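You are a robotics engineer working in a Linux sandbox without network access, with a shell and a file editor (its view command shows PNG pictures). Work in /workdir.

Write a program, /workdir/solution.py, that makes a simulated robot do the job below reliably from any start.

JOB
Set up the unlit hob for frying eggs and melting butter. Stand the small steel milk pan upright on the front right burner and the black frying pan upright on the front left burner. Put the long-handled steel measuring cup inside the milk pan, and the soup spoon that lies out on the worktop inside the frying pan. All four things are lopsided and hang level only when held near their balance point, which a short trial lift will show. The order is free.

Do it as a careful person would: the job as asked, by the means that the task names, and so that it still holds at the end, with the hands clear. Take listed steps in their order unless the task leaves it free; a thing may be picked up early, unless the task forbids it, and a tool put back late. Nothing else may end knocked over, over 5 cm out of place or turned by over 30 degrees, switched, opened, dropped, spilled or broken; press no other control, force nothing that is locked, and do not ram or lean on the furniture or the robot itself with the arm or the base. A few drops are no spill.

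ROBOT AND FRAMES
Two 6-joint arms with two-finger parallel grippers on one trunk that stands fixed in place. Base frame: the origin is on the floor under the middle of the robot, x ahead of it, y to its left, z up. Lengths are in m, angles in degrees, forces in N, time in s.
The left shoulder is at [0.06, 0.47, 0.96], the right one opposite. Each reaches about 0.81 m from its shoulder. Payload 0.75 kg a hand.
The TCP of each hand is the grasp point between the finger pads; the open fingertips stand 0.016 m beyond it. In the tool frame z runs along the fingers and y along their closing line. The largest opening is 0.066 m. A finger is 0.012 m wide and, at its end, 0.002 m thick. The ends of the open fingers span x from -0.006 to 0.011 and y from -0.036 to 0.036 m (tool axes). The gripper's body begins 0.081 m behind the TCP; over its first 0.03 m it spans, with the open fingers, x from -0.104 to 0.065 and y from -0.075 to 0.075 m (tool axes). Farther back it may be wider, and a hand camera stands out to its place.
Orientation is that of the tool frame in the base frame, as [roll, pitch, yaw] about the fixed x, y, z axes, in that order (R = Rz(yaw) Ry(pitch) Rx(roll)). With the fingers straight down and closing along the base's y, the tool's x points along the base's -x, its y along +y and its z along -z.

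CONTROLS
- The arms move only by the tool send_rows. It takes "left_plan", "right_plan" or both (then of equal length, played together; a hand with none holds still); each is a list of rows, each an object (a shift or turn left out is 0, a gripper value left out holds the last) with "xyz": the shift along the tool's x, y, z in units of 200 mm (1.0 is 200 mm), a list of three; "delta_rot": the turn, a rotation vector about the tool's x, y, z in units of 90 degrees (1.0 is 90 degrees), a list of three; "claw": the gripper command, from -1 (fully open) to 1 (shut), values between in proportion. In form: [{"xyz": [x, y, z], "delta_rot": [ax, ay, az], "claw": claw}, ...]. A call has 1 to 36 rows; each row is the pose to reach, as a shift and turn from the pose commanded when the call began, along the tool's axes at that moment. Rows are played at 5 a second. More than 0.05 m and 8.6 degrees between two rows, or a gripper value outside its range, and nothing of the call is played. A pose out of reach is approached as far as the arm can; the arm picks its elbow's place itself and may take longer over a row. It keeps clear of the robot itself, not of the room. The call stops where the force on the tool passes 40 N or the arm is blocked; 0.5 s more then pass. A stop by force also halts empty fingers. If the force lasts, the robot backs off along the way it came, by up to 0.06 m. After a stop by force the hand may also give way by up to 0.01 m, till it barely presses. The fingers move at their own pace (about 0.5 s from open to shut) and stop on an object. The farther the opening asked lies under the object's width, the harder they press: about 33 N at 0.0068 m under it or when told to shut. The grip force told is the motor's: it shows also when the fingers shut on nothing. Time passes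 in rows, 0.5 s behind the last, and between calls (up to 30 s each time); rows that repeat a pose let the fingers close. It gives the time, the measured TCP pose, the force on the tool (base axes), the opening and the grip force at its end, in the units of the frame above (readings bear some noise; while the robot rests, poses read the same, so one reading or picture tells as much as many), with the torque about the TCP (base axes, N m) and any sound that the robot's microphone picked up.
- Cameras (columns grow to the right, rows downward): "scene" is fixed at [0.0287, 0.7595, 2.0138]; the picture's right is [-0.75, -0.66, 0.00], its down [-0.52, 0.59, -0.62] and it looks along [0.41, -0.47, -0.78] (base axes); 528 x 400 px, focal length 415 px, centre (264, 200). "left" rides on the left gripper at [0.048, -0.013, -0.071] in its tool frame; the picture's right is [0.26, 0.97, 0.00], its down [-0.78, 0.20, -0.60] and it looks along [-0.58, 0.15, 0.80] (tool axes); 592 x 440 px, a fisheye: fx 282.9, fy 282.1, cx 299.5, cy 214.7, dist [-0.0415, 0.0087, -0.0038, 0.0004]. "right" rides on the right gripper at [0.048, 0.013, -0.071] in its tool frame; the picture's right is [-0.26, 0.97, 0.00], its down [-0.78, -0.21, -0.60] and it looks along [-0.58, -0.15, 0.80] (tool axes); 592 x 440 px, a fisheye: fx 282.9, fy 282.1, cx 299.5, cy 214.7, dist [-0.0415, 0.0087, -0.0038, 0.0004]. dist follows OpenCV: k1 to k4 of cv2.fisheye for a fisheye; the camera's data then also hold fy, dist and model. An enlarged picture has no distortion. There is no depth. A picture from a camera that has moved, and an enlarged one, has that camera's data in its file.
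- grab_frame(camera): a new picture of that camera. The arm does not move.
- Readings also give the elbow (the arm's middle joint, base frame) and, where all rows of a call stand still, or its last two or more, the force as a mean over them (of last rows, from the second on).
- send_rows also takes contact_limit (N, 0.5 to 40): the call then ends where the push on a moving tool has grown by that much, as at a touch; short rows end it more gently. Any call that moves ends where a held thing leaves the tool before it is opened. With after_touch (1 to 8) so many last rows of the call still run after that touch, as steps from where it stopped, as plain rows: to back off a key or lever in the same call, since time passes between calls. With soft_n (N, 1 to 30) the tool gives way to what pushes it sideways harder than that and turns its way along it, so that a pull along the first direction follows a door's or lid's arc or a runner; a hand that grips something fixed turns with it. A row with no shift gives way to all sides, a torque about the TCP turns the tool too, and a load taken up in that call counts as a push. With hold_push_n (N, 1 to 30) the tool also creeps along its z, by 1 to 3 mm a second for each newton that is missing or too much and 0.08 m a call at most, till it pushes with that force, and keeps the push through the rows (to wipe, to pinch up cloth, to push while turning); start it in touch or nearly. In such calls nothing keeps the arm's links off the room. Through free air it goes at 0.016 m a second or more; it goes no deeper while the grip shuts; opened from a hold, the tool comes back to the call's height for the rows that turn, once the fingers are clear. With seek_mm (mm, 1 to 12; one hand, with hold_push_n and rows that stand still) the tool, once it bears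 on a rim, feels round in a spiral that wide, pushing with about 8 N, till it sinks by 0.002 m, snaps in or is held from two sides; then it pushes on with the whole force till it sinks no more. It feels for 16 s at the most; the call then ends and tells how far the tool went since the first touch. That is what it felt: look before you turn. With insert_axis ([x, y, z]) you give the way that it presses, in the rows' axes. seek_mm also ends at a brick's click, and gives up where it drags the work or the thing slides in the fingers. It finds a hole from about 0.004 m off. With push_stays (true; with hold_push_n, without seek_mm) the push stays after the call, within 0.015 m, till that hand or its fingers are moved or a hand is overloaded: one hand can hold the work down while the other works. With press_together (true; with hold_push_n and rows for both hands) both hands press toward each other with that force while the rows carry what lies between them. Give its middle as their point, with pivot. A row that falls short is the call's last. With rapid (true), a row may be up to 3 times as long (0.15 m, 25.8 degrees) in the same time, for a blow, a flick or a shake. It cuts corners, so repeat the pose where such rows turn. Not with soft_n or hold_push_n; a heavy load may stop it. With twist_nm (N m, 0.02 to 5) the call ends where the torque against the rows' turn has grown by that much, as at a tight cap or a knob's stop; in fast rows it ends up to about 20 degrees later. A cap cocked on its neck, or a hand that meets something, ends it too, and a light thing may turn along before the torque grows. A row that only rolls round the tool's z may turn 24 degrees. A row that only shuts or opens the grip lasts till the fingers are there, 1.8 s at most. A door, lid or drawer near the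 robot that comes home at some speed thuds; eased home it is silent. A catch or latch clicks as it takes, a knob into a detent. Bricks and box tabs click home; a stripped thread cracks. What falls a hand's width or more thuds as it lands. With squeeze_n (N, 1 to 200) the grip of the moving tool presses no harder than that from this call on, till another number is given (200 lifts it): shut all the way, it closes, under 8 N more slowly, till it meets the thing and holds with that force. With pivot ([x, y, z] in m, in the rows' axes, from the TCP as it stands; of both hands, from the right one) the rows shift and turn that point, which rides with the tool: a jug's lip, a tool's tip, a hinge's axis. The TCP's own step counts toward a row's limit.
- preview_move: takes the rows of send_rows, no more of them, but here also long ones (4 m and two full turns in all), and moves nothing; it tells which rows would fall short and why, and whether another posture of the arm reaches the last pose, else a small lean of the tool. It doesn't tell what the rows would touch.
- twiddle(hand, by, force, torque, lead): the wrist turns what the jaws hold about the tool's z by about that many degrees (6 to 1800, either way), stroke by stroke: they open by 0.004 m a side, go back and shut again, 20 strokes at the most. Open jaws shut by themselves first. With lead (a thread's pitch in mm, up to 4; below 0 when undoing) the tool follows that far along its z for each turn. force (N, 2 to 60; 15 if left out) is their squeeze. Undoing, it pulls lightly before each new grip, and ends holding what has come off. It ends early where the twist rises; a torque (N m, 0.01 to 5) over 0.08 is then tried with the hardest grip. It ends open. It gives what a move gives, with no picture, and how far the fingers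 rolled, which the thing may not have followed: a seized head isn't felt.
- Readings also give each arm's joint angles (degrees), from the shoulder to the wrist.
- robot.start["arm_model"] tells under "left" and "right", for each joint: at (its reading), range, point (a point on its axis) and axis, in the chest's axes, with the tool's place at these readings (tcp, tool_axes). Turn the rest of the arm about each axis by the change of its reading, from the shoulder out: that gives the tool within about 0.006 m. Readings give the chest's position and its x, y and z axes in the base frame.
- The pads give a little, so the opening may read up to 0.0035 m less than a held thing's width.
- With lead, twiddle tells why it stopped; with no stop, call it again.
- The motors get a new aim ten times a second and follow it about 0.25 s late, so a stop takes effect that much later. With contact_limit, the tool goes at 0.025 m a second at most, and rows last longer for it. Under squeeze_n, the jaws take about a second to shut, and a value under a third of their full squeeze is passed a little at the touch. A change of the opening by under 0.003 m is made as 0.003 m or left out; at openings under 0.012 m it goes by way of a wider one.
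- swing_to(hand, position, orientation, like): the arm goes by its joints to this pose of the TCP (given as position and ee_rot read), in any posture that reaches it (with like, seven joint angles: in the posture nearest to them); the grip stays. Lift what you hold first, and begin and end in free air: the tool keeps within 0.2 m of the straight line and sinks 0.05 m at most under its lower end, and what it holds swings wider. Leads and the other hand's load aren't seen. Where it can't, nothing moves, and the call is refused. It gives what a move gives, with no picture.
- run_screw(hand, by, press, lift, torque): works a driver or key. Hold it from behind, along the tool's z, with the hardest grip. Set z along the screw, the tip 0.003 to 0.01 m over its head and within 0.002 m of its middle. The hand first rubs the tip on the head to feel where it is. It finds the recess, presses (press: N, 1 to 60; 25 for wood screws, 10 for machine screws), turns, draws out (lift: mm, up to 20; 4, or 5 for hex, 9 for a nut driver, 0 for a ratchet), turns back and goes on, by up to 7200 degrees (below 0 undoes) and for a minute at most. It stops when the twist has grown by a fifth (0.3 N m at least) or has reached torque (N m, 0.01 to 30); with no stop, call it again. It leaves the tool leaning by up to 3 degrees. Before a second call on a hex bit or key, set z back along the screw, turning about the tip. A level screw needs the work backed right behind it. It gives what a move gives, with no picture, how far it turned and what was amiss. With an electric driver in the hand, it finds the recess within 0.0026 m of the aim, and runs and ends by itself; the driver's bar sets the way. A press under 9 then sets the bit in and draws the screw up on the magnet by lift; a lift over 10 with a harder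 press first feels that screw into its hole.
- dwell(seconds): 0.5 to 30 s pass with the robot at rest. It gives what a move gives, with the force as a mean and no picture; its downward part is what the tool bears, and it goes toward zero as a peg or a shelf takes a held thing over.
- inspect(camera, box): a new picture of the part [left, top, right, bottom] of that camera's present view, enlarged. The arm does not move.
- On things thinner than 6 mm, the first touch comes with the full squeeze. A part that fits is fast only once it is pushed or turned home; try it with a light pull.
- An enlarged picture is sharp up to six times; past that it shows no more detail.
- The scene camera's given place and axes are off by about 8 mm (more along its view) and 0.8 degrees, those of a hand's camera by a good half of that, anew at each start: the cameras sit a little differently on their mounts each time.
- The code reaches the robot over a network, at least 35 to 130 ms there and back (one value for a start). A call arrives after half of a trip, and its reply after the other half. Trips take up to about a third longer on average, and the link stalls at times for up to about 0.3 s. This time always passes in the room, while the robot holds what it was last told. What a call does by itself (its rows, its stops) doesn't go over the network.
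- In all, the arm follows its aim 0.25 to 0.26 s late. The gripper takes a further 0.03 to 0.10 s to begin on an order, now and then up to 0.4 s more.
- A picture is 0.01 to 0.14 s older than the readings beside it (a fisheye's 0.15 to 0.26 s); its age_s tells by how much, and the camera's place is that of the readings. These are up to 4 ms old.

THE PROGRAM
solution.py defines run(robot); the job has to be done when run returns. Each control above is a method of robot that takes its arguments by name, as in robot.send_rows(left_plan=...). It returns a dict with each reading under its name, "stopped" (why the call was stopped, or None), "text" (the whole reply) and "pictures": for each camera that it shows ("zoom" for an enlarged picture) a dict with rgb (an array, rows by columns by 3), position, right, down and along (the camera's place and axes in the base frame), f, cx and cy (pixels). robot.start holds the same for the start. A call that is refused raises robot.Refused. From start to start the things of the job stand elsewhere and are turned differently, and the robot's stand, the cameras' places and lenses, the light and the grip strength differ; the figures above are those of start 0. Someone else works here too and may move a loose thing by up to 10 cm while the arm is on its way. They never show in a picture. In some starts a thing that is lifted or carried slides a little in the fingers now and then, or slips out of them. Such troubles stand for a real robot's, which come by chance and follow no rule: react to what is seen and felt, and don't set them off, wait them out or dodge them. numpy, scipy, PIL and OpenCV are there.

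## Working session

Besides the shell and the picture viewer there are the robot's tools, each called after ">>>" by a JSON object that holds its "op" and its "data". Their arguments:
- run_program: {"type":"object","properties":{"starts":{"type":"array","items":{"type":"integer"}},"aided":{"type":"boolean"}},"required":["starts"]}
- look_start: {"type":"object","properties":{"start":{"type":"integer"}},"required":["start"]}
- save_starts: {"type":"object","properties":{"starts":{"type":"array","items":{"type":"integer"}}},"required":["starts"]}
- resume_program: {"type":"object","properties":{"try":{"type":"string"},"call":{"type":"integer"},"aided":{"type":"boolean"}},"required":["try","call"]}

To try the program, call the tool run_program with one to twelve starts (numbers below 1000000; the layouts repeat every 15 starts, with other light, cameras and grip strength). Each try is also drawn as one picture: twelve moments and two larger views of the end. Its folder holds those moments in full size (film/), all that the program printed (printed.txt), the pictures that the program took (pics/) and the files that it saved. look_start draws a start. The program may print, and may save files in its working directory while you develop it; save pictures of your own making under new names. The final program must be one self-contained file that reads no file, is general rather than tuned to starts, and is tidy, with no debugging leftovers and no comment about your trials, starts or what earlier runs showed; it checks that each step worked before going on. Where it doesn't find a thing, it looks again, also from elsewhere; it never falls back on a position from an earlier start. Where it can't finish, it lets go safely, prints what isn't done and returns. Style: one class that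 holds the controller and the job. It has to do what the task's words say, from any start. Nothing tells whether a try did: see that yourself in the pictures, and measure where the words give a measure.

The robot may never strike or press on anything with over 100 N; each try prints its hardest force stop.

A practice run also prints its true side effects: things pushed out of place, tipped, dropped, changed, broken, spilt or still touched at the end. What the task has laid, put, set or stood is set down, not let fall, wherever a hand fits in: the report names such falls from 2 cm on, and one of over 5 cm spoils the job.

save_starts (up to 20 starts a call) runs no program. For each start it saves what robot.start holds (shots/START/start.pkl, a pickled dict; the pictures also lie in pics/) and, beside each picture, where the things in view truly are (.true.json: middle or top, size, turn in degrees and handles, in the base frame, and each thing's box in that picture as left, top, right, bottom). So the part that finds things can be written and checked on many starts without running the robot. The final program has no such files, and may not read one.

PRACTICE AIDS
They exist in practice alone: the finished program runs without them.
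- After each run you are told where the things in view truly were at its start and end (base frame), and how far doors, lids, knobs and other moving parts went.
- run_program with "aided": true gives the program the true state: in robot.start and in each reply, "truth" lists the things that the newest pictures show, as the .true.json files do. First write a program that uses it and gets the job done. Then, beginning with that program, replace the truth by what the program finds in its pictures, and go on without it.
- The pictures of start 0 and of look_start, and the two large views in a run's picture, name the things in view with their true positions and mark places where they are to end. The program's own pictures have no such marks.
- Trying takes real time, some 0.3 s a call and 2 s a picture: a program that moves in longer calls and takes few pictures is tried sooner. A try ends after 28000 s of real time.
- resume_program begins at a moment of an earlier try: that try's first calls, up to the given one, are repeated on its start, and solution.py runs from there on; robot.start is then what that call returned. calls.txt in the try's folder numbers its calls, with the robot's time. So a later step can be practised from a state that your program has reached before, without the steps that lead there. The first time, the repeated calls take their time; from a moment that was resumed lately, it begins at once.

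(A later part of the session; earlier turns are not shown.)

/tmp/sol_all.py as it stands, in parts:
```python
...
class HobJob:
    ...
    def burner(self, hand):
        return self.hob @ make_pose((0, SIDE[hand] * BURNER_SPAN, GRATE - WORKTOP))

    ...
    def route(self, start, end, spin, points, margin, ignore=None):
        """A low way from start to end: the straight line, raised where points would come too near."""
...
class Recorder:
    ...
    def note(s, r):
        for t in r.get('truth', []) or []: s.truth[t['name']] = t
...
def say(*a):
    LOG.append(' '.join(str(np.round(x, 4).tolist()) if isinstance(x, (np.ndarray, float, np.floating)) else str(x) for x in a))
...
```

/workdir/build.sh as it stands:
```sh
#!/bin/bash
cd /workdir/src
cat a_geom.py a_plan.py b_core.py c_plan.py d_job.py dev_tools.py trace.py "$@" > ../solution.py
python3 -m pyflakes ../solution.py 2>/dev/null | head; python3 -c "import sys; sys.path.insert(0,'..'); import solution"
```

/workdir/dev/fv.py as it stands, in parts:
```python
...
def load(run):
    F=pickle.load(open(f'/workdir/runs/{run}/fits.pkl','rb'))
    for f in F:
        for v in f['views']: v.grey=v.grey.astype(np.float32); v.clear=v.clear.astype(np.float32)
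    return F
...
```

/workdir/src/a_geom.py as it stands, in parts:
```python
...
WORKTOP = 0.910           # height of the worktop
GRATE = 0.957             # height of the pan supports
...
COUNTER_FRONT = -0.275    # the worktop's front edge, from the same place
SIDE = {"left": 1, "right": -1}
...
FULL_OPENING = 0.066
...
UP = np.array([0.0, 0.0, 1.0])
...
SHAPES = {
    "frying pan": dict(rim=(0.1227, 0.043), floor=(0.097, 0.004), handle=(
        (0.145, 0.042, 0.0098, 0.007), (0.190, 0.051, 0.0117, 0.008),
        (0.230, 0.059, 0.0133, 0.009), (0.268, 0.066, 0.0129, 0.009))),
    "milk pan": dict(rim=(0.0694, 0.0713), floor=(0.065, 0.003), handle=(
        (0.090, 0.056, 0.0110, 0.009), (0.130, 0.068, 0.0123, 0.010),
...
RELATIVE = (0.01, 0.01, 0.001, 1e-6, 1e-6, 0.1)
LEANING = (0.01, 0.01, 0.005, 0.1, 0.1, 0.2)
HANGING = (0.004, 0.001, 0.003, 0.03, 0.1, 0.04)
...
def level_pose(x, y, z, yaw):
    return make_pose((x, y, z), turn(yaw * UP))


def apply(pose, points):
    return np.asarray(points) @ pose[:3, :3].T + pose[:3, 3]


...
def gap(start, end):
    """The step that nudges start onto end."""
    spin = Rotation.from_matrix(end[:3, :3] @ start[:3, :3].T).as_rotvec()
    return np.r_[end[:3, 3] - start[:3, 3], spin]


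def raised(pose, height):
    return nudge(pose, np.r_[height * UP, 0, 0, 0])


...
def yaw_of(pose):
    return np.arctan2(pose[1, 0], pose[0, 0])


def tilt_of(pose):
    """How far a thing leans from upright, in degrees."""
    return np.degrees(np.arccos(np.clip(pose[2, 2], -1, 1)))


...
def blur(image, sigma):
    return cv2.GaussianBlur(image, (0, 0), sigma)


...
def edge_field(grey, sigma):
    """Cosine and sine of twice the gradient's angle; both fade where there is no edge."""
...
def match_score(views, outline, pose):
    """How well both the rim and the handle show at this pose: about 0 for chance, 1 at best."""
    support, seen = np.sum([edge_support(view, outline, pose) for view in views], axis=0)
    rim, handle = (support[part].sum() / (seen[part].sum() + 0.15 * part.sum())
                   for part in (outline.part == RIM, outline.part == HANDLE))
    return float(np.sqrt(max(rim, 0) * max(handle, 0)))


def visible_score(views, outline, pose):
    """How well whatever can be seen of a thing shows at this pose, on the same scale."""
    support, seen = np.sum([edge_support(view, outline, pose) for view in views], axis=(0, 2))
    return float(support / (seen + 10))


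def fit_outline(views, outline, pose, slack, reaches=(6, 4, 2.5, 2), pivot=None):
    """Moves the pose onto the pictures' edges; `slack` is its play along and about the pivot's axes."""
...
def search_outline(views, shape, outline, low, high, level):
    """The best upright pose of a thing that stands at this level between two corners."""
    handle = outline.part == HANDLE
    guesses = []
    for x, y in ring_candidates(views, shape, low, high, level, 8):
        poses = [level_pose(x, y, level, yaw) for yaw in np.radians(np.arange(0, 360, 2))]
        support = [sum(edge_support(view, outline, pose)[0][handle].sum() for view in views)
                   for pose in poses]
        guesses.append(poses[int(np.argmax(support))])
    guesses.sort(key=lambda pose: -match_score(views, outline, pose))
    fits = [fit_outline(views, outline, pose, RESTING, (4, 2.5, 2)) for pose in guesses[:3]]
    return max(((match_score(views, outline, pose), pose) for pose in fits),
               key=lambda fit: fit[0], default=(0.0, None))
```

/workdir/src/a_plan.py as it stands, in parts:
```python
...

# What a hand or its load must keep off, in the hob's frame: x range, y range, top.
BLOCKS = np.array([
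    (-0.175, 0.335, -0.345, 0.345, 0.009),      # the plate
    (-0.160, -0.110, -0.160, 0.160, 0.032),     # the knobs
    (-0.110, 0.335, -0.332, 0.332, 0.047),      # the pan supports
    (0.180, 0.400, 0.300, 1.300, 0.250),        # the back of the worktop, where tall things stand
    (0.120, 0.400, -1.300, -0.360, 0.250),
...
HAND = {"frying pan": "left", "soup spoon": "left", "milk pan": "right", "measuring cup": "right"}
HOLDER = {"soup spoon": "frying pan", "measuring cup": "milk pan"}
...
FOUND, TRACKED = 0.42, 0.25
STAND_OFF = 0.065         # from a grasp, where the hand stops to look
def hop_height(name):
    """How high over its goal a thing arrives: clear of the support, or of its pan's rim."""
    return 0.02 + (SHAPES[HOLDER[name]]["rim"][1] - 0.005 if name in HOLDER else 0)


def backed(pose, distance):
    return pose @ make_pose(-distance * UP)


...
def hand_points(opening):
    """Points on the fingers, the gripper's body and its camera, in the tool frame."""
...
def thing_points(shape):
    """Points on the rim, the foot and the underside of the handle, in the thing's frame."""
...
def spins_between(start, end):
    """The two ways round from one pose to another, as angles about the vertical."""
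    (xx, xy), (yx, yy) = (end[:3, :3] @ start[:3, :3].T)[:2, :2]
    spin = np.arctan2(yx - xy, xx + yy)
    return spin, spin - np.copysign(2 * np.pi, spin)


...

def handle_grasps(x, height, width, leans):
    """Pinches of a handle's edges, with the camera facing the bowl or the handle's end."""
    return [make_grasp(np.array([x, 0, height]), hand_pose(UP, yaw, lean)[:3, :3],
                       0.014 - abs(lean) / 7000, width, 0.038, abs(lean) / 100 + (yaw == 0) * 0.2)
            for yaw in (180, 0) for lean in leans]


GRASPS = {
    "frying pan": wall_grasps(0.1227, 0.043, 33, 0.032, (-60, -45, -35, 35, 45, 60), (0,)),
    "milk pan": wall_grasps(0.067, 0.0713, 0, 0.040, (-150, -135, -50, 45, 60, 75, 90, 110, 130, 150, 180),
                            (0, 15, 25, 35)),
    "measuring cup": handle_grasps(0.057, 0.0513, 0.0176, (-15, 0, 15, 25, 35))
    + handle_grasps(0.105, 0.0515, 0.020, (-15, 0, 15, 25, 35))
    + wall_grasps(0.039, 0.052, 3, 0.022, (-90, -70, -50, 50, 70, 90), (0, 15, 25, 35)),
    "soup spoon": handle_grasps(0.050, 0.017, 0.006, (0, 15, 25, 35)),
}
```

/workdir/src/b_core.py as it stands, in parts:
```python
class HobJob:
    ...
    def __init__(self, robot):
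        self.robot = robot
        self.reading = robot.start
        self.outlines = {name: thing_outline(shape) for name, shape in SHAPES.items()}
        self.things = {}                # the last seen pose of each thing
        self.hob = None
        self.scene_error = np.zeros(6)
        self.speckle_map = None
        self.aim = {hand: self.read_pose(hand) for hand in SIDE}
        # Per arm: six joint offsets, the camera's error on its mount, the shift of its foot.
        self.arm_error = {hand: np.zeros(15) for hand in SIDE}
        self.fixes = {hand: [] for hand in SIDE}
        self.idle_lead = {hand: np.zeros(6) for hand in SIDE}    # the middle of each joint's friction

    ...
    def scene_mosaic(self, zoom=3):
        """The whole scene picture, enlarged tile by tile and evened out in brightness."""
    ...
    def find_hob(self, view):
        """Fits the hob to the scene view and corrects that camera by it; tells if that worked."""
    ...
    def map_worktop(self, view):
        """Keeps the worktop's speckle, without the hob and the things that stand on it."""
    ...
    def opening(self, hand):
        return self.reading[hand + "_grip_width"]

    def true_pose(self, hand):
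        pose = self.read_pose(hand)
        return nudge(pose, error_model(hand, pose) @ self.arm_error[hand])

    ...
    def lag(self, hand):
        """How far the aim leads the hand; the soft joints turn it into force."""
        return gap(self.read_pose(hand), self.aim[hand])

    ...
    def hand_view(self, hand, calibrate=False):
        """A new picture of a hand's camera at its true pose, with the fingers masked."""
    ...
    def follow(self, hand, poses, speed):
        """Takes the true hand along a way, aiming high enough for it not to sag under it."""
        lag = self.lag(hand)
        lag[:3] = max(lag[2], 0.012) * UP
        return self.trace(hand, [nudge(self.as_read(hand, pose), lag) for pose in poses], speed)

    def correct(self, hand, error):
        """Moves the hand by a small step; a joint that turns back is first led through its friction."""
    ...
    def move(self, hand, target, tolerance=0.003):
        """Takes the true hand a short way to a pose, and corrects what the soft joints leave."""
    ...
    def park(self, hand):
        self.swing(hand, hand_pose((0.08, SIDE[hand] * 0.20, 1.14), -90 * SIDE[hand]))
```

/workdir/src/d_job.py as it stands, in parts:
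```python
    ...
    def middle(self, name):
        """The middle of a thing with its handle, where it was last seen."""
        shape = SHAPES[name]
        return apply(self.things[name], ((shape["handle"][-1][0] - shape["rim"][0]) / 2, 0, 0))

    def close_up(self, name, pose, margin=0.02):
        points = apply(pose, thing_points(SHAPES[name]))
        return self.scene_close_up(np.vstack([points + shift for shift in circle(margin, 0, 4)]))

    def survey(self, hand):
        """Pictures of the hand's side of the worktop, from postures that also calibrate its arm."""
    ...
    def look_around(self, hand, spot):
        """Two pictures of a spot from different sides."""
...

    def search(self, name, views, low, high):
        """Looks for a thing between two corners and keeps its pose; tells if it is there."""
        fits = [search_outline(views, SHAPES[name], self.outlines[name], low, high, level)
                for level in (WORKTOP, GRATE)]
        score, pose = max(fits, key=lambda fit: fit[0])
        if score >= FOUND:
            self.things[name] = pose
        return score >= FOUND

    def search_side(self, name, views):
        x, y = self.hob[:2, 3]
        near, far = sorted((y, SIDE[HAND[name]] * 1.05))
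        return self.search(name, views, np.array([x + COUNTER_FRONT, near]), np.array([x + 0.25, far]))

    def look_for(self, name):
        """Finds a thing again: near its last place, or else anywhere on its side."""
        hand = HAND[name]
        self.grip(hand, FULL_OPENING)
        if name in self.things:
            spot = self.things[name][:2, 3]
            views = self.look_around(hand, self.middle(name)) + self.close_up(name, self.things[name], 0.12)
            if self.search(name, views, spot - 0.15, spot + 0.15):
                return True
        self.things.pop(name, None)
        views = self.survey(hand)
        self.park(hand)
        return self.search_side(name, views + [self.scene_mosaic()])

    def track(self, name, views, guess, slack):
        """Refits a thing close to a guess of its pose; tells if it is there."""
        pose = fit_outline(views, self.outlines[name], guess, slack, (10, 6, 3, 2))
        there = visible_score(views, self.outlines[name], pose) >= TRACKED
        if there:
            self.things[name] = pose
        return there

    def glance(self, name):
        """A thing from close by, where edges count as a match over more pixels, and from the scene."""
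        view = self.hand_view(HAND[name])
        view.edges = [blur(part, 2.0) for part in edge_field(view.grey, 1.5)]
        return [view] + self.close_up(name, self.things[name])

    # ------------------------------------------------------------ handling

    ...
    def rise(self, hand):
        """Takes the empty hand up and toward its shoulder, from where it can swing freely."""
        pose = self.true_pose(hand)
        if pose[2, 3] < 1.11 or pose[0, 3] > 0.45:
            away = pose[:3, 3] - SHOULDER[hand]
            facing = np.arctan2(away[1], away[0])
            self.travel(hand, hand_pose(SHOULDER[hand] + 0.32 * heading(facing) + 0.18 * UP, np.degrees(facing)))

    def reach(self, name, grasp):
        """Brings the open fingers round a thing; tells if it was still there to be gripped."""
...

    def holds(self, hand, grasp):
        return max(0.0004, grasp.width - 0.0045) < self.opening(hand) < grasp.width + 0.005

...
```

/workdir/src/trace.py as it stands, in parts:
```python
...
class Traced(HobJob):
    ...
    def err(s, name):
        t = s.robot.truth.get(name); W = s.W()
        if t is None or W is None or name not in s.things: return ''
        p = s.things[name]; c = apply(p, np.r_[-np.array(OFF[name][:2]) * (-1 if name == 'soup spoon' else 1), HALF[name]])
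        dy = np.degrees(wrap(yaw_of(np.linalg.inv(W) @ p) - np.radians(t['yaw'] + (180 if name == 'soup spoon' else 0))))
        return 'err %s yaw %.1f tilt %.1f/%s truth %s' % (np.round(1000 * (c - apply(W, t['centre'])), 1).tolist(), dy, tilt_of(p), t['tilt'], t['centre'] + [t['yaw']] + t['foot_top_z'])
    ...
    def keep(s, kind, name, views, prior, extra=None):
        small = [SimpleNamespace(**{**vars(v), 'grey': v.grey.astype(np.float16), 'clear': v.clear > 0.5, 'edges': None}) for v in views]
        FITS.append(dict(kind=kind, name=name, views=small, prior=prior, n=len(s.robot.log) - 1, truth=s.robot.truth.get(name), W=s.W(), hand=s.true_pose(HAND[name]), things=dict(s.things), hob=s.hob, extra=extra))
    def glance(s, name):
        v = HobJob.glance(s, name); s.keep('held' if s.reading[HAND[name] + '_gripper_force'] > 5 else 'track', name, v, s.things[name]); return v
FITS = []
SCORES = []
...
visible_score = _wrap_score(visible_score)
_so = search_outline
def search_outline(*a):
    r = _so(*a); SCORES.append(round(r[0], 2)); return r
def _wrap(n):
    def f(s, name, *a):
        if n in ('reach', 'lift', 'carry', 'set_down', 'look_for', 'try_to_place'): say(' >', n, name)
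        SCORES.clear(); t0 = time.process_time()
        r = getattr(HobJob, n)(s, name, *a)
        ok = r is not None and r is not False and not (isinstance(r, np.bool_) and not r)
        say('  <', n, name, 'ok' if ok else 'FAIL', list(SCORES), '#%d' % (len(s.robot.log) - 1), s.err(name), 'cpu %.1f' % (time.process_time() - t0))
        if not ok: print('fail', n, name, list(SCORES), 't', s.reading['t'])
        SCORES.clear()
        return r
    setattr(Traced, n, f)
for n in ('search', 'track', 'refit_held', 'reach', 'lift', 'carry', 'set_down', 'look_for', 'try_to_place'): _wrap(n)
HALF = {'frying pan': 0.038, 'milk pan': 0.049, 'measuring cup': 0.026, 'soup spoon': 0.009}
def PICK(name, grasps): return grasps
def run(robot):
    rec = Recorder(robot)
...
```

```bash
cd /workdir && cat dev/sm.py dev/fv.py dev/t4.py dev/t9.py; ls runs | tail -20; cat runs/007_start3/say.txt | cut -c1-220 | grep -v "      play" | head -80
```

```text
import sys,re
for run in sys.argv[1:]:
    print('==',run); cur=None
    for l in open(f'/workdir/runs/{run}/say.txt'):
        l=l.rstrip()
        if l.startswith('PLAN'): cur=re.match(r'PLAN (\w+ \w+)',l).group(1); print(l[:100])
        elif '< refit_held' in l or 'FAIL' in l and ('track' in l or 'search' in l) or '< try_to' in l or '< search' in l: print(re.sub(r' cpu.*','',l).replace('refit_held','held').replace(cur or '~','')[:150])
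        elif 'before opening' in l and cur in l: print(re.sub(r'\| .*?\]',']',l.replace(cur,''))[:150])
        elif 'stopped' in l or 'Error' in l: print(l[:220])
from rp import *
import cv2,copy
def load(run):
    F=pickle.load(open(f'/workdir/runs/{run}/fits.pkl','rb'))
    for f in F:
        for v in f['views']: v.grey=v.grey.astype(np.float32); v.clear=v.clear.astype(np.float32)
    return F
if __name__=='__main__':
    S=loadsrc(); F=load(sys.argv[1]); ns=[int(a) for a in sys.argv[2].split(',')]; allv=len(sys.argv)>3
    ims=[]
    for f in F:
        if f['n'] in ns:
            o=S.thing_outline(S.SHAPES[f['name']])
            p=S.fit_outline(f['views'],o,f['prior'],S.HANGING,(14,8,4,2.5,2),f['hand']) if f['kind']=='held' else S.fit_outline(f['views'],o,f['prior'],S.RESTING,(10,6,3,2))
            for v in f['views'][:None if allv else 1]:
                im=show(S,v,[(o,p,(0,255,0))]); im=cv2.copyMakeBorder(im,0,440-im.shape[0],0,592-im.shape[1],0); cv2.putText(im,str(f['n']),(5,20),0,0.7,(0,0,255),2); ims.append(im)
    c=3 if len(ims)>4 else 2
    while len(ims)%c: ims.append(np.zeros_like(ims[0]))
    cv2.imwrite('/tmp/v.png',np.vstack([np.hstack(ims[i:i+c]) for i in range(0,len(ims),c)]))
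from rp import *
import json,glob
S=loadsrc()
def truth(s):
    T={}
    for f in glob.glob(f'/workdir/shots/{s}/**/*.true.json',recursive=True):
        j=json.load(open(f)); j=j if isinstance(j,list) else j.get('things',j)
        for t in j: T[t['name']]=t
    return T
def mkjob(s):
    st=pickle.load(open(f'/workdir/shots/{s}/start.pkl','rb'))
    class R: start=st
    job=S.HobJob(R); T=truth(s); b=T['front left burner']['top']
    job.hob=S.make_pose((b[0],b[1]-.225,.91))
    for n in S.SHAPES:
        if n in T: job.things[n]=S.truth_pose(T[n])
    return job
if __name__=='__main__':
  for s in range(15):
    job=mkjob(s)
    for n in ('frying pan','soup spoon','milk pan','measuring cup'):
        if n not in job.things: print(s,n,'hidden'); continue
        t0=time.time(); p=job.plan(n,S.GRASPS[n])
        if p is None: print(s,n,'NO PLAN'); continue
        g=p.grasp; c=g.contact
        print(s,n[:6],'r %.3f az %4.0f tilt %2.0f'%(np.hypot(*c[:2]),np.degrees(np.arctan2(c[1],c[0])),180-S.tilt_of(g.pose)),'yaw %4.0f>%4.0f spin %4.0f'%(np.degrees(S.yaw_of(job.things[n])),np.degrees(S.yaw_of(p.goal)),np.degrees(p.spin)),'cost %.2f strain %.2f room %.3f %.3f h %.2f'%p.info,'%.1fs'%(time.time()-t0))
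        job.things[n]=p.goal
from t7 import *
np.set_printoptions(linewidth=200,suppress=True)
for run in sys.argv[1:]:
  for f in load(run):
    if f['kind']!='held': continue
    o=S.thing_outline(S.SHAPES[f['name']]); V=f['views']; V[0].edges=[S.blur(p,2.0) for p in S.edge_field(V[0].grey,1.5)]
    out='%s t%.0f/%s %.2f'%(np.round(err(f,f['prior'])).astype(int),S.tilt_of(f['prior']),f['truth']['tilt'],S.visible_score(V,o,f['prior']))
    for sl,re in ((S.HANGING,(14,8,4,2.5,2)),((.002,.0007,.002,.02,.04,.04),(14,8,4,2.5,2))):
        p=S.fit_outline(V,o,f['prior'],sl,re,f['hand'])
        out+=' | %.2f %.2f %s t%.0f'%(S.visible_score(V[:1],o,p),S.visible_score(V[1:],o,p) if len(V)>1 else 0,np.round(err(f,p)).astype(int),S.tilt_of(p))
    print(run[4:],f['n'],f['name'][:6],out)
002_start12
003_start0
003_start12
003_start4
004_start1
004_start10
005_start10
006_start2
007_start2
007_start3
007_start7
    fix 1 [1.7 1.5 -4.0 | -1.8 2.7 -1.1] mount [-0.3 1.0 -0.2 | 0.1 0.1 0.0]
    fix 2 [-3.7 -6.7 0.4 | 1.0 -0.3 0.3] mount [-1.2 0.2 3.3 | -0.5 0.7 0.1]
    fix 3 [-2.7 -4.2 -2.2 | -0.3 1.4 0.5] mount [-4.8 0.6 5.4 | 0.0 0.3 0.1]
    fix 4 [-2.3 -1.9 -3.2 | 0.5 -0.8 -0.4] mount [-4.0 -0.0 2.4 | 0.2 -0.1 0.1]
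    fix 5 [-3.0 -1.5 -1.5 | -0.1 0.0 0.3] mount [-3.9 1.3 3.0 | 0.2 -0.0 0.1]
  < search frying pan ok [0.61, 0.38] #22 err [-0.3, -0.1, -0.0] yaw 0.2 tilt 0.0/0 truth [0.55, 0.497, 0.948, 90.0, 0.91, 0.986] cpu 5.6
  < search soup spoon ok [0.72, 0.45] #22 err [0.2, -0.2, 0.0] yaw 0.1 tilt 0.0/0 truth [0.372, 0.644, 0.919, -90.0, 0.91, 0.928] cpu 4.8
 > try_to_place frying pan
PLAN frying pan r 0.112 az   35 tilt 33 yaw   90>  90 cost 1.28 strain 0.00 room 0.010 0.010 h 0.02
 > reach frying pan
      grip 0.028 #23 t 30 at [0.4331, 0.4477, 1.1097] lag [-0.2 0.5 4.2 | 0.1 -0.5 0.1] F [-7.3, 2.9, -4.8] open 0.0281
  < track frying pan ok [0.58] #30 err [0.5, -1.7, -2.1] yaw 0.3 tilt 0.0/0 truth [0.55, 0.497, 0.948, 90.0, 0.91, 0.986] cpu 0.1
  < track frying pan ok [0.53] #35 err [0.9, -2.4, -3.8] yaw 0.2 tilt 0.0/0 truth [0.55, 0.497, 0.948, 90.0, 0.91, 0.986] cpu 0.1
  < reach frying pan ok [] #36 err [0.9, -2.4, -3.8] yaw 0.2 tilt 0.0/0 truth [0.55, 0.497, 0.948, 90.0, 0.91, 0.986] cpu 0.4
 > lift frying pan
      grip 0 #37 t 44 at [0.4775, 0.5089, 0.9338] lag [1.6 -0.2 4.1 | 0.1 -0.5 -0.3] F [-0.5, -0.2, 2.8] open 0.0030
  < refit_held frying pan ok [] #41 err [1.7, 2.2, -4.6] yaw 4.9 tilt 2.8/2 truth [0.546, 0.491, 0.964, 85.0, 0.922, 1.007] cpu 0.0
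  < lift frying pan ok [] #41 err [1.7, 2.2, -4.6] yaw 4.9 tilt 2.8/2 truth [0.546, 0.491, 0.964, 85.0, 0.922, 1.007] cpu 0.1
 > carry frying pan
  < refit_held frying pan ok [] #44 err [6.1, 3.4, -5.7] yaw 4.7 tilt 2.7/3 truth [0.574, 0.218, 1.031, 85.0, 0.98, 1.083] cpu 0.0
  < carry frying pan ok [] #44 err [6.1, 3.4, -5.7] yaw 4.7 tilt 2.7/3 truth [0.574, 0.218, 1.031, 85.0, 0.98, 1.083] cpu 0.1
 > set_down frying pan
  < set_down frying pan ok [] #49 err [1.1, 7.4, 30.3] yaw 4.7 tilt 2.7/0 truth [0.579, 0.214, 0.995, 85.0, 0.957, 1.033] cpu 0.0
  before opening frying pan [0.579, 0.214, 0.995] 85.0 tilt 0 #50 t 56 at [0.5096, 0.2333, 0.9796] lag [4.3 -2.6 10.6 | -1.1 -1.8 0.4] F [-3.6, 2.0, 2.2] open 0.0030
  before opening soup spoon [0.372, 0.644, 0.919] -90.0 tilt 0 #50 t 56 at [0.5096, 0.2333, 0.9796] lag [4.3 -2.6 10.6 | -1.1 -1.8 0.4] F [-3.6, 2.0, 2.2] open 0.0030
      grip 0.028 #51 t 57 at [0.512, 0.2318, 0.9812] lag [2.0 -1.1 9.0 | -0.4 -1.2 -0.0] F [1.4, -0.9, 1.3] open 0.0281
  < track frying pan ok [0.67] #54 err [-0.1, -0.8, -0.0] yaw 0.7 tilt 0.0/0 truth [0.579, 0.214, 0.995, 85.0, 0.957, 1.033] cpu 0.1
  < try_to_place frying pan ok [] #54 err [-0.1, -0.8, -0.0] yaw 0.7 tilt 0.0/0 truth [0.579, 0.214, 0.995, 85.0, 0.957, 1.033] cpu 0.8
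 > try_to_place soup spoon
PLAN soup spoon r 0.050 az    0 tilt 35 yaw   90> 145 cost 0.82 strain 0.43 room 0.016 0.014 h 0.06
 > reach soup spoon
      grip 0.038 #55 t 60 at [0.4926, 0.2605, 1.0253] lag [-1.1 0.9 22.1 | -0.8 -2.6 0.2] F [3.9, -1.5, -6.3] open 0.0384
  < track soup spoon ok [0.55] #60 err [0.9, -4.4, -2.2] yaw -0.2 tilt 0.0/0 truth [0.372, 0.644, 0.919, -90.0, 0.91, 0.928] cpu 0.1
  < track soup spoon ok [0.51] #65 err [0.7, -3.7, -2.3] yaw -0.0 tilt 0.0/0 truth [0.372, 0.644, 0.919, -90.0, 0.91, 0.928] cpu 0.1
  < reach soup spoon ok [] #69 err [0.7, -3.7, -2.3] yaw -0.0 tilt 0.0/0 truth [0.372, 0.644, 0.919, -90.0, 0.91, 0.928] cpu 0.4
 > lift soup spoon
      grip 0 #70 t 77 at [0.3675, 0.6288, 0.9306] lag [2.3 2.5 4.2 | 0.4 -0.7 0.2] F [-11.1, -10.1, 0.1] open 0.0046
  < refit_held soup spoon ok [] #73 err [-0.4, -3.9, -4.1] yaw 1.8 tilt 0.5/7 truth [0.375, 0.646, 0.936, -92.0, 0.924, 0.948] cpu 0.0
  < lift soup spoon ok [] #73 err [-0.4, -3.9, -4.1] yaw 1.8 tilt 0.5/7 truth [0.375, 0.646, 0.936, -92.0, 0.924, 0.948] cpu 0.0
 > carry soup spoon
  < refit_held soup spoon ok [] #76 err [6.9, 1.3, -6.4] yaw 1.7 tilt 2.6/5 truth [0.566, 0.137, 1.039, -36.0, 1.026, 1.051] cpu 0.0
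  < carry soup spoon ok [] #76 err [6.9, 1.3, -6.4] yaw 1.7 tilt 2.6/5 truth [0.566, 0.137, 1.039, -36.0, 1.026, 1.051] cpu 0.1
 > set_down soup spoon
  < set_down soup spoon ok [] #83 err [7.0, 3.3, 57.6] yaw 1.7 tilt 2.6/8 truth [0.566, 0.135, 0.975, -36.0, 0.963, 0.987] cpu 0.0
  before opening frying pan [0.579, 0.214, 0.995] 85.0 tilt 0 #84 t 93 at [0.572, 0.1293, 0.9845] lag [-2.1 -1.2 24.7 | -1.4 -2.3 0.1] F [16.9, -9.9, 3.5] open 0.0046
  before opening soup spoon [0.566, 0.135, 0.975] -36.0 tilt 8 #84 t 93 at [0.572, 0.1293, 0.9845] lag [-2.1 -1.2 24.7 | -1.4 -2.3 0.1] F [16.9, -9.9, 3.5] open 0.0046
      grip 0.038 #85 t 94 at [0.5721, 0.1292, 0.9834] lag [-2.1 -1.0 25.8 | -1.3 -2.1 0.1] F [15.6, -9.1, 2.3] open 0.0376
  < track soup spoon ok [0.52] #88 err [4.9, 3.8, 5.6] yaw -0.3 tilt 10.7/13 truth [0.566, 0.136, 0.971, -36.0, 0.956, 0.986] cpu 0.1
  < try_to_place soup spoon ok [] #88 err [4.9, 3.8, 5.6] yaw -0.3 tilt 10.7/13 truth [0.566, 0.136, 0.971, -36.0, 0.956, 0.986] cpu 0.9
    fix 1 [-8.3 -1.8 -1.5 | 2.8 2.1 0.4] mount [0.9 -1.0 0.3 | -0.2 0.1 -0.0]
    fix 2 [-7.0 -0.6 -2.0 | -0.6 -0.3 -0.0] mount [1.6 -0.4 2.3 | 0.3 0.4 -0.1]
    fix 3 [-3.6 4.0 0.1 | -0.0 0.6 -0.1] mount [-2.5 -0.1 2.4 | 0.0 0.2 -0.1]
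    fix 4 [1.6 -0.4 1.2 | 0.3 0.0 0.2] mount [-2.7 0.1 4.4 | -0.0 0.3 -0.1]
    fix 5 [-2.3 0.2 -0.5 | -0.2 -0.3 0.1] mount [-3.1 -0.6 4.7 | -0.1 0.2 -0.1]
  < search milk pan ok [0.74, 0.38] #100 err [0.0, -1.0, -0.0] yaw 0.3 tilt 0.0/0 truth [0.393, -0.528, 0.959, -176.0, 0.91, 1.008] cpu 5.1
  < search measuring cup ok [0.73, 0.41] #100 err [0.6, -0.4, -0.0] yaw 0.5 tilt 0.0/0 truth [0.48, -0.723, 0.936, 48.0, 0.91, 0.962] cpu 4.8
 > try_to_place milk pan
PLAN milk pan r 0.067 az   45 tilt  0 yaw -176> 180 cost 0.49 strain 0.24 room 0.015 0.015 h 0.02
 > reach milk pan
      grip 0.028 #101 t 126 at [0.4248, -0.4509, 1.1131] lag [-0.5 -0.5 4.4 | 0.0 -0.7 0.1] F [-8.5, -2.5, -5.2] open 0.0281
  < track milk pan ok [0.67] #108 err [0.1, -0.8, -0.3] yaw 0.0 tilt 0.0/0 truth [0.393, -0.528, 0.959, -176.0, 0.91, 1.008] cpu 0.1
  < track milk pan ok [0.66] #114 err [0.4, -1.0, -0.6] yaw 0.1 tilt 0.0/0 truth [0.393, -0.528, 0.959, -176.0, 0.91, 1.008] cpu 0.1
  < reach milk pan ok [] #115 err [0.4, -1.0, -0.6] yaw 0.1 tilt 0.0/0 truth [0.393, -0.528, 0.959, -176.0, 0.91, 1.008] cpu 0.4
 > lift milk pan
      grip 0 #116 t 139 at [0.4105, -0.5795, 0.9573] lag [-1.1 -0.9 0.8 | -0.0 -0.3 0.1] F [0.9, -0.6, 8.1] open 0.0038
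  < refit_held milk pan ok [] #121 err [6.2, 3.7, -1.1] yaw -3.6 tilt 1.7/2 truth [0.385, -0.534, 0.981, -172.0, 0.927, 1.035] cpu 0.0
  < lift milk pan ok [] #121 err [6.2, 3.7, -1.1] yaw -3.6 tilt 1.7/2 truth [0.385, -0.534, 0.981, -172.0, 0.927, 1.035] cpu 0.1
 > carry milk pan
  < refit_held milk pan ok [] #124 err [6.8, 3.4, -1.3] yaw -3.7 tilt 2.2/2 truth [0.502, -0.312, 1.038, -176.0, 0.983, 1.094] cpu 0.0
  < carry milk pan ok [] #124 err [6.8, 3.4, -1.3] yaw -3.7 tilt 2.2/2 truth [0.502, -0.312, 1.038, -176.0, 0.983, 1.094] cpu 0.1
 > set_down milk pan
  < set_down milk pan ok [] #132 err [6.8, 1.4, 30.7] yaw -2.7 tilt 2.2/1 truth [0.502, -0.31, 1.006, -177.0, 0.954, 1.059] cpu 0.0
  before opening milk pan [0.502, -0.31, 1.006] -177.0 tilt 1 #133 t 154 at [0.5243, -0.3603, 1.0026] lag [-0.2 1.0 -4.3 | -0.2 0.5 0.4] F [13.5, 3.4, 21.0] open 0.0038
  before opening measuring cup [0.48, -0.723, 0.936] 48.0 tilt 0 #133 t 154 at [0.5243, -0.3603, 1.0026] lag [-0.2 1.0 -4.3 | -0.2 0.5 0.4] F [13.5, 3.4, 21.0] open 0.0038
      grip 0.028 #134 t 156 at [0.5244, -0.36, 0.9952] lag [-0.3 0.7 3.1 | -0.0 -0.4 0.1] F [1.8, 0.4, 6.4] open 0.0277
  < track milk pan ok [0.63] #137 err [-0.0, 0.2, -0.0] yaw 0.4 tilt 0.0/0 truth [0.502, -0.309, 1.006, -177.0, 0.957, 1.055] cpu 0.1
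  < try_to_place milk pan ok [] #137 err [-0.0, 0.2, -0.0] yaw 0.4 tilt 0.0/0 truth [0.502, -0.309, 1.006, -177.0, 0.957, 1.055] cpu 1.2
 > try_to_place measuring cup
PLAN measuring cup r 0.038 az   50 tilt 15 yaw   48>  63 cost 1.54 strain 0.39 room 0.013 0.005 h 0.09
 > reach measuring cup
```

View /workdir/start0/pics/000_scene.png

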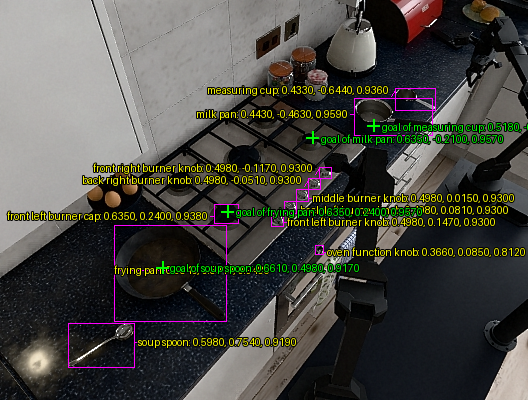

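```bash
cd /workdir/dev && cat rp.py && sed -n 1,14p t7.py | cut -c1-260; ls ../runs/*/fits.pkl; nproc
```

```text
import sys,time,pickle,types
import numpy as np
def loadsrc(files=('a_geom.py','a_plan.py','b_core.py','c_plan.py','d_job.py','dev_tools.py')):
    m=types.ModuleType('sol'); exec(compile(''.join(open('/workdir/src/'+f).read() for f in files),'/tmp/sol_all.py','exec'),m.__dict__); 
    open('/tmp/sol_all.py','w').write(''.join(open('/workdir/src/'+f).read() for f in files)); return m
class Replay:
    class Refused(Exception): pass
    def __init__(s,run):
        s.log=pickle.load(open(f'/workdir/runs/{run}/log.pkl','rb')); s.start=s.log[0][2]; s.i=1; s.truth={t['name']:t for t in s.start.get('truth',[])}
    def __getattr__(s,n):
        def f(**k):
            while s.log[s.i][0]!=n: s.i+=1
            r=s.log[s.i][2]; s.i+=1
            for t in r.get('truth',[]) or []: s.truth[t['name']]=t
            return r
        return f
def show(S,view,items,box=None,scale=1.0):
    import cv2
    g=np.exp(view.grey)-12; im=np.clip(255*(np.clip(g,0,None)/255)**0.6,0,255).astype(np.uint8); im=cv2.cvtColor(im,cv2.COLOR_GRAY2BGR)
    im=cv2.resize(im,None,fx=scale,fy=scale,interpolation=cv2.INTER_CUBIC)
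    for o,p,col in items:
        if p is None: continue
        px,n,seen=S.silhouette(view,o,p)
        for u,s in zip(px,seen):
            if np.abs(u).max()<5000: cv2.circle(im,tuple(np.round((u+.5)*scale-.5).astype(int)),1,col if s else (255,0,0),-1)
    return im
from fv import *
S=loadsrc(('a_geom.py','a_plan.py','b_core.py','c_plan.py','d_job.py','dev_tools.py','trace.py'))
def half(v):
    w=copy.copy(v); w.grey=cv2.resize(v.grey,None,fx=.5,fy=.5,interpolation=cv2.INTER_AREA); w.clear=cv2.resize(v.clear,None,fx=.5,fy=.5,interpolation=cv2.INTER_AREA); w.focal=v.focal/2; w.centre=(v.centre+.5)/2-.5; w.edges=None; return w
def err(f,p):
    t=f['truth']; n=f['name']; c=S.apply(p,np.r_[-np.array(S.OFF[n][:2])*(-1 if n=='soup spoon' else 1),S.HALF[n]])
    dy=np.degrees(S.wrap(S.yaw_of(np.linalg.inv(f['W'])@p)-np.radians(t['yaw']+(180 if n=='soup spoon' else 0))))
    return np.r_[1000*(c-S.apply(f['W'],t['centre'])),dy]
if __name__=='__main__':
  for f in load(sys.argv[1]):
    if f['kind']!='track': continue
    o=S.thing_outline(S.SHAPES[f['name']]); out=''
    for views,sl,re in ((f['views'],S.RESTING,(10,6,3,2)),(f['views'],(.01,.01,.002,1e-6,1e-6,.1),(10,6,3,2)),([half(f['views'][0])]+f['views'][1:],(.01,.01,.002,1e-6,1e-6,.1),(6,4,2.5,2))):
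        p=S.fit_outline(views,o,f['prior'],sl,re)
../runs/006_start2/fits.pkl
../runs/007_start2/fits.pkl
../runs/007_start3/fits.pkl
../runs/007_start7/fits.pkl
2
```

```bash
cd /workdir/src && mkdir -p ../old && cp -r ../src ../old/src_007 && python3 - <<'E'
import re
s=open('d_job.py').read()
a=s.index('    def search(self, name')
b=s.index('    # ------------------------------------------------------------ handling')
s=s[:a]+'''    def search(self, name, views, low, high):
        """Looks for a thing between two corners and keeps its pose; tells if it is there."""
        fits = [(score, pose) for level in (WORKTOP, GRATE)
                for score, pose in search_outline(views, SHAPES[name], self.outlines[name], low, high, level)
                if self.over_supports(pose) == (level == GRATE)]
        score, pose = max(fits, key=lambda fit: fit[0], default=(0.0, None))
        if score >= FOUND:
            self.note(name, pose)
        return score >= FOUND

    def search_side(self, name, views):
        x, y = self.hob[:2, 3]
        near, far = sorted((y, SIDE[HAND[name]] * 1.05))
        return self.search(name, views, np.array([x + COUNTER_FRONT, near]), np.array([x + 0.25, far]))

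    def look_for(self, name):
        """Finds a thing again: near its last place, or else anywhere on its side."""
        hand = HAND[name]
        self.grip(hand, FULL_OPENING)
        if name in self.things:
            spot = self.things[name][:2, 3]
            views = self.look_around(hand, self.middle(name)) + self.close_up(name, 0.12)
            if self.search(name, views, spot - 0.15, spot + 0.15):
                return True
        views = self.survey(hand)
        self.park(hand)
        return self.search_side(name, views + [self.scene_mosaic()])

    def track(self, name, views, guess, slack):
        """Refits a thing close to a guess of its pose; tells if it is there."""
        pose = fit_outline(views, self.outlines[name], guess, slack, (10, 6, 3, 2))
        there = visible_score(views, self.outlines[name], pose) >= TRACKED
        if there:
            self.note(name, pose)
        return there

    def glance(self, name):
        """A thing from close by, where edges count as a match over more pixels, and from the scene."""
        view = self.hand_view(HAND[name])
        view.edges = [blur(part, 2.0) for part in edge_field(view.grey, 1.5)]
        return [view] + self.close_up(name)

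    def confirm(self, name, views):
        """Measures a thing where it was set down; it stays in doubt if it isn't seen there."""
        self.in_doubt.add(name)
        if name in HOLDER:
            return self.track(name, views, self.things[name], LEANING)
        spot = self.things[name][:2, 3]
        return self.search(name, views, spot - 0.03, spot + 0.03)

    def stands_still(self, name):
        """Tells if a thing is still where it was last seen; if not, it is in doubt."""
        views, outline, pose = self.glance(name), self.outlines[name], self.things[name]
        fit = fit_outline(views, outline, pose, RELATIVE, (4, 2.5, 2))
        if visible_score(views, outline, fit) < TRACKED or np.linalg.norm(gap(pose, fit)[:3]) > 0.012:
            self.in_doubt.add(name)
        return name not in self.in_doubt

'''+s[b:]
s=s.replace('''    def close_up(self, name, pose, margin=0.02):
        points = apply(pose, thing_points(SHAPES[name]))''','''    def note(self, name, pose):
        self.things[name] = pose
        self.in_doubt.discard(name)

    def over_supports(self, pose):
        x, y, _ = apply(np.linalg.inv(self.hob), pose[:3, 3])
        front, back, right, left, _ = SUPPORTS
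        return front < x < back and right < y < left

    def close_up(self, name, margin=0.02):
        points = apply(self.things[name], thing_points(SHAPES[name]))''')
a=s.index('    def holds(self')
s=s[:a]+'''    def holds(self):
        """Tells by the fingers' opening if the load is between them."""
        width = self.load.grasp.width
        return max(0.0004, width - 0.0045) < self.opening(HAND[self.load.name]) < width + 0.005

    def measure_load(self):
        """Refits the load's pose in the fingers, in which it may have turned or slid."""
        name, outline = self.load.name, self.outlines[self.load.name]
        hand = self.true_pose(HAND[name])
        self.things[name] = hand @ self.load.held
        views = self.glance(name)
        if name != "soup spoon":
            fit = fit_outline(views, outline, self.things[name], HANGING, (14, 8, 4, 2.5, 2), hand)
            if visible_score(views, outline, fit) >= TRACKED:
                self.things[name], self.load.held = fit, np.linalg.inv(hand) @ fit

    def lift(self, name, grasp):
        """Grips a thing and makes a short trial lift; tells if it hangs level in the fingers."""
        hand, origin = HAND[name], self.things[name]
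        self.load = SimpleNamespace(name=name, grasp=grasp, origin=origin,
                                    held=np.linalg.inv(self.true_pose(hand)) @ origin)
        self.grip(hand, 0, rows=4)
        height = self.true_pose(hand)[2, 3] + 0.02
        for _ in range(4):
            missing = height - self.true_pose(hand)[2, 3]
            if not self.holds() or missing > 0.004 and self.correct(hand, np.r_[missing * UP, 0, 0, 0]):
                return False
        self.measure_load()
        return self.holds()

    def carry(self, goal, hop, spin):
        """Carries the load low and level to `hop` above a goal; tells if it is still held."""
        name, grip = self.load.name, np.linalg.inv(self.load.held)
        hand = HAND[name]
        x, y, z = (self.true_pose(hand) @ self.load.held)[:3, 3]
        start, end = level_pose(x, y, z + 0.005, yaw_of(self.true_pose(hand) @ self.load.held)), raised(goal, hop)
        spin = min(spins_between(start, end), key=lambda way_round: abs(way_round - spin))
        points = np.r_[thing_points(SHAPES[name]), apply(grip, hand_points(self.load.grasp.width))]
        way = self.route(start, end, spin, points, 0.012, name)
        if self.follow(hand, np.concatenate([[start], way, [end]]) @ grip, 0.09) or not self.holds():
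            return False
        self.measure_load()
        return not self.move(hand, end @ np.linalg.inv(self.load.held), 0.004) and self.holds()

    def set_down(self, goal):
        """Lowers the load till it stands; tells if it stayed in the fingers on the way."""
        name = self.load.name
        hand = HAND[name]
        bottom = raised(goal, -0.001 if name in HOLDER else -0.003) @ np.linalg.inv(self.load.held)
        for _ in range(16):
            error = gap(self.true_pose(hand), bottom)
            if error[2] > -0.0015 or self.lag(hand)[2] < -0.003:
                break
            error[2] = max(error[2], min(0.5 * error[2], -0.005), -0.015)
            if self.correct(hand, error * (0.6, 0.6, 1, 0.5, 0.5, 0.5)) or not self.holds():
                return False
        self.things[name] = goal
        return True

    def put_back(self):
        """Returns the load to where it was taken from."""
        origin = self.load.origin
        self.carry(origin, 0.02, 0.0)
        if self.holds():
            self.set_down(origin)

    def let_go(self, hand, opening):
        """Opens the fingers and draws them back along themselves."""
        if self.load and not self.holds():
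            self.things[self.load.name] = self.true_pose(hand) @ self.load.held
        self.load = None
        self.grip(hand, opening, rows=3)
        pose = self.true_pose(hand)
        self.follow(hand, [pose, backed(pose, STAND_OFF)], 0.06)

    # ------------------------------------------------------------ the job

    def in_place(self, name):
        if name in self.in_doubt or HOLDER.get(name) in self.in_doubt:
            return False
        pose = self.things[name]
        if name not in HOLDER:
            offset = pose[:3, 3] - self.burner(HAND[name])[:3, 3]
            return np.linalg.norm(offset) < 0.02 and tilt_of(pose) < 6
        holder = HOLDER[name]
        bowl = self.middle(name) if name == "soup spoon" else pose[:3, 3]
        x, y, z = apply(np.linalg.inv(self.things[holder]), bowl)
        return np.hypot(x, y) < 0.45 * SHAPES[holder]["floor"][0] and z < 0.025 and tilt_of(pose) < 25

    def try_to_place(self, name):
        """One go at taking a thing to its goal; unless it is seen there afterwards, it is in doubt."""
        hand, plan = HAND[name], self.plan(name, GRASPS[name])
        placed = False
        if plan is not None:
            placed = (self.reach(name, plan.grasp) and self.lift(name, plan.grasp)
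                      and self.carry(plan.goal, hop_height(name), plan.spin)
                      and (name not in HOLDER or self.stands_still(HOLDER[name]))
                      and self.set_down(plan.goal))
            if not placed and self.load and self.holds():
                self.put_back()
            self.let_go(hand, plan.grasp.opening)
        self.in_doubt.add(name)
        return placed and self.confirm(name, self.glance(name))

    def serve(self, hand):
        """Puts the pan of this side on its burner, and then the small thing into it."""
        names = [name for name in HAND if HAND[name] == hand]
        for _ in range(8):
            for name in names:
                if name in self.in_doubt:
                    self.look_for(name)
            waiting = [name for name in names if not self.in_place(name)]
            if not waiting:
                break
            if waiting[0] not in self.in_doubt:
                self.try_to_place(waiting[0])
        self.rise(hand)
        self.park(hand)

    def run(self):
        for hand in SIDE:
            self.park(hand)
        scene = self.scene_mosaic()
        if not self.find_hob(scene):
            print("Nothing is done: the hob wasn't found.")
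            return
        self.map_worktop(scene)
        for hand in SIDE:
            views = self.survey(hand) + [scene]
            for name in HAND:
                if HAND[name] == hand:
                    self.search_side(name, views)
            self.serve(hand)
        for _ in range(2):
            for name in self.things:
                self.confirm(name, self.close_up(name))
            hands = {HAND[name] for name in HAND if not self.in_place(name)}
            if not hands:
                break
            for hand in sorted(hands):
                self.serve(hand)
        for name in HAND:
            if not self.in_place(name):
                print("Not done:", name)
'''
open('d_job.py','w').write(s)

s=open('a_geom.py').read()
s=s.replace('''    return max(((match_score(views, outline, pose), pose) for pose in fits),
               key=lambda fit: fit[0], default=(0.0, None))''','''    return [(match_score(views, outline, pose), pose) for pose in fits]''')
s=s.replace('"""The best upright pose of a thing that stands at this level between two corners."""','"""The likeliest upright poses of a thing that stands at this level between two corners, scored."""')
open('a_geom.py','w').write(s)

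s=open('a_plan.py').read()
s=s.replace('''# What a hand or its load must keep off, in the hob's frame: x range, y range, top.
BLOCKS = np.array([
''','''# What a hand or its load must keep off, in the hob's frame: x range, y range, top.
SUPPORTS = (-0.110, 0.335, -0.332, 0.332, GRATE - WORKTOP)
BLOCKS = np.array([
    SUPPORTS,
''').replace("    (-0.110, 0.335, -0.332, 0.332, 0.047),      # the pan supports\n","")
s=s.replace('def handle_grasps(x, height, width, leans):','def handle_grasps(x, height, width, depth, leans):').replace('0.014 - abs(lean) / 7000, width','depth - abs(lean) / 7000, width')
s=s.replace('0.0176, (-15','0.0176, 0.023, (-15').replace('0.020, (-15','0.020, 0.023, (-15').replace('0.006, (0, 15','0.006, 0.014, (0, 15')
open('a_plan.py','w').write(s)

s=open('b_core.py').read()
s=s.replace('''        self.hob = None
''','''        self.in_doubt = set(SHAPES)     # the things that may not be there any more
        self.load = None                # the thing that is gripped
        self.hob = None
''')
open('b_core.py','w').write(s)

s=open('trace.py').read()
a=s.index('_so = search_outline')
s=s[:a]+'''_so = search_outline
def search_outline(*a):
    r = _so(*a); SCORES.append([round(x[0], 2) for x in r]); return r
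def _wrap(n):
    def f(s, *a):
        name = a[0] if a and isinstance(a[0], str) else s.load.name
        if n in ('reach', 'lift', 'carry', 'set_down', 'look_for', 'try_to_place', 'put_back'): say(' >', n, name)
        if n == 'search': s.keep('search', name, a[1] if len(a[1]) < 4 else [], s.things.get(name), a[2:])
        SCORES.clear(); t0 = time.process_time()
        r = getattr(HobJob, n)(s, *a)
        ok = r is None or bool(r)
        say('  <', n, name, 'ok' if ok else 'FAIL', list(SCORES), '#%d' % (len(s.robot.log) - 1), s.err(name), 'cpu %.1f' % (time.process_time() - t0))
        if not ok and n != 'try_to_place': print('fail', n, name, 't', round(s.reading['t']))
        SCORES.clear()
        return r
    setattr(Traced, n, f)
for n in ('search', 'track', 'measure_load', 'reach', 'lift', 'carry', 'set_down', 'look_for', 'try_to_place', 'stands_still', 'put_back'): _wrap(n)
'''+s[s.index("HALF = "):]
s=s.replace("s.keep('held' if s.reading[HAND[name] + '_gripper_force'] > 5 else 'track', name, v, s.things[name])","s.keep('track' if not s.load else 'held' if s.load.name == name else 'still', name, v, s.things[name])")
open('trace.py','w').write(s)
E
cd .. && ./build.sh && python3 dev/t4.py 2>&1 | grep -E "measur|NO PLAN" | cut -c1-130
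```

```text
0 measur r 0.105 az    0 tilt 35 yaw  177>-135 spin   48 cost 2.17 strain 0.72 room 0.012 0.012 h 0.09 0.9s
1 measur r 0.105 az    0 tilt 35 yaw  104>-135 spin  121 cost 1.57 strain 0.00 room 0.012 0.012 h 0.09 1.1s
2 measur r 0.105 az    0 tilt 35 yaw -145>-150 spin   -5 cost 1.41 strain 0.00 room 0.012 0.012 h 0.12 1.6s
3 measur r 0.038 az   50 tilt 15 yaw   48>  60 spin   12 cost 1.93 strain 0.65 room 0.013 0.005 h 0.09 1.1s
4 measur r 0.105 az    0 tilt 15 yaw -166>-165 spin    1 cost 1.24 strain 0.16 room 0.012 0.012 h 0.11 2.0s
5 measur r 0.038 az  -50 tilt 15 yaw   12>   0 spin  -12 cost 1.64 strain 0.43 room 0.013 0.005 h 0.10 2.1s
6 measur r 0.105 az    0 tilt 35 yaw -170>-135 spin   35 cost 1.38 strain 0.14 room 0.012 0.012 h 0.09 1.0s
7 measur r 0.038 az  -50 tilt 15 yaw  -47> -30 spin   17 cost 2.40 strain 0.85 room 0.013 0.005 h 0.09 1.1s
8 measur r 0.105 az    0 tilt 15 yaw -166>-135 spin   31 cost 1.18 strain 0.10 room 0.012 0.012 h 0.09 1.4s
9 measur r 0.038 az  -50 tilt 15 yaw -110> -30 spin   80 cost 1.59 strain 0.27 room 0.013 0.005 h 0.09 1.4s
10 measur r 0.105 az    0 tilt 35 yaw  108> 180 spin   72 cost 1.45 strain 0.00 room 0.012 0.012 h 0.09 0.8s
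11 measur r 0.105 az    0 tilt 35 yaw  156>-135 spin   69 cost 1.50 strain 0.21 room 0.012 0.012 h 0.09 0.8s
12 measur r 0.038 az  -50 tilt 15 yaw -100> -30 spin   70 cost 2.54 strain 0.85 room 0.013 0.005 h 0.09 1.0s
13 measur r 0.038 az  -50 tilt 15 yaw   -1> -15 spin  -14 cost 1.33 strain 0.10 room 0.013 0.005 h 0.09 1.4s
14 measur r 0.038 az  -50 tilt 15 yaw   27> -15 spin  -42 cost 1.84 strain 0.55 room 0.013 0.005 h 0.09 1.5s
```

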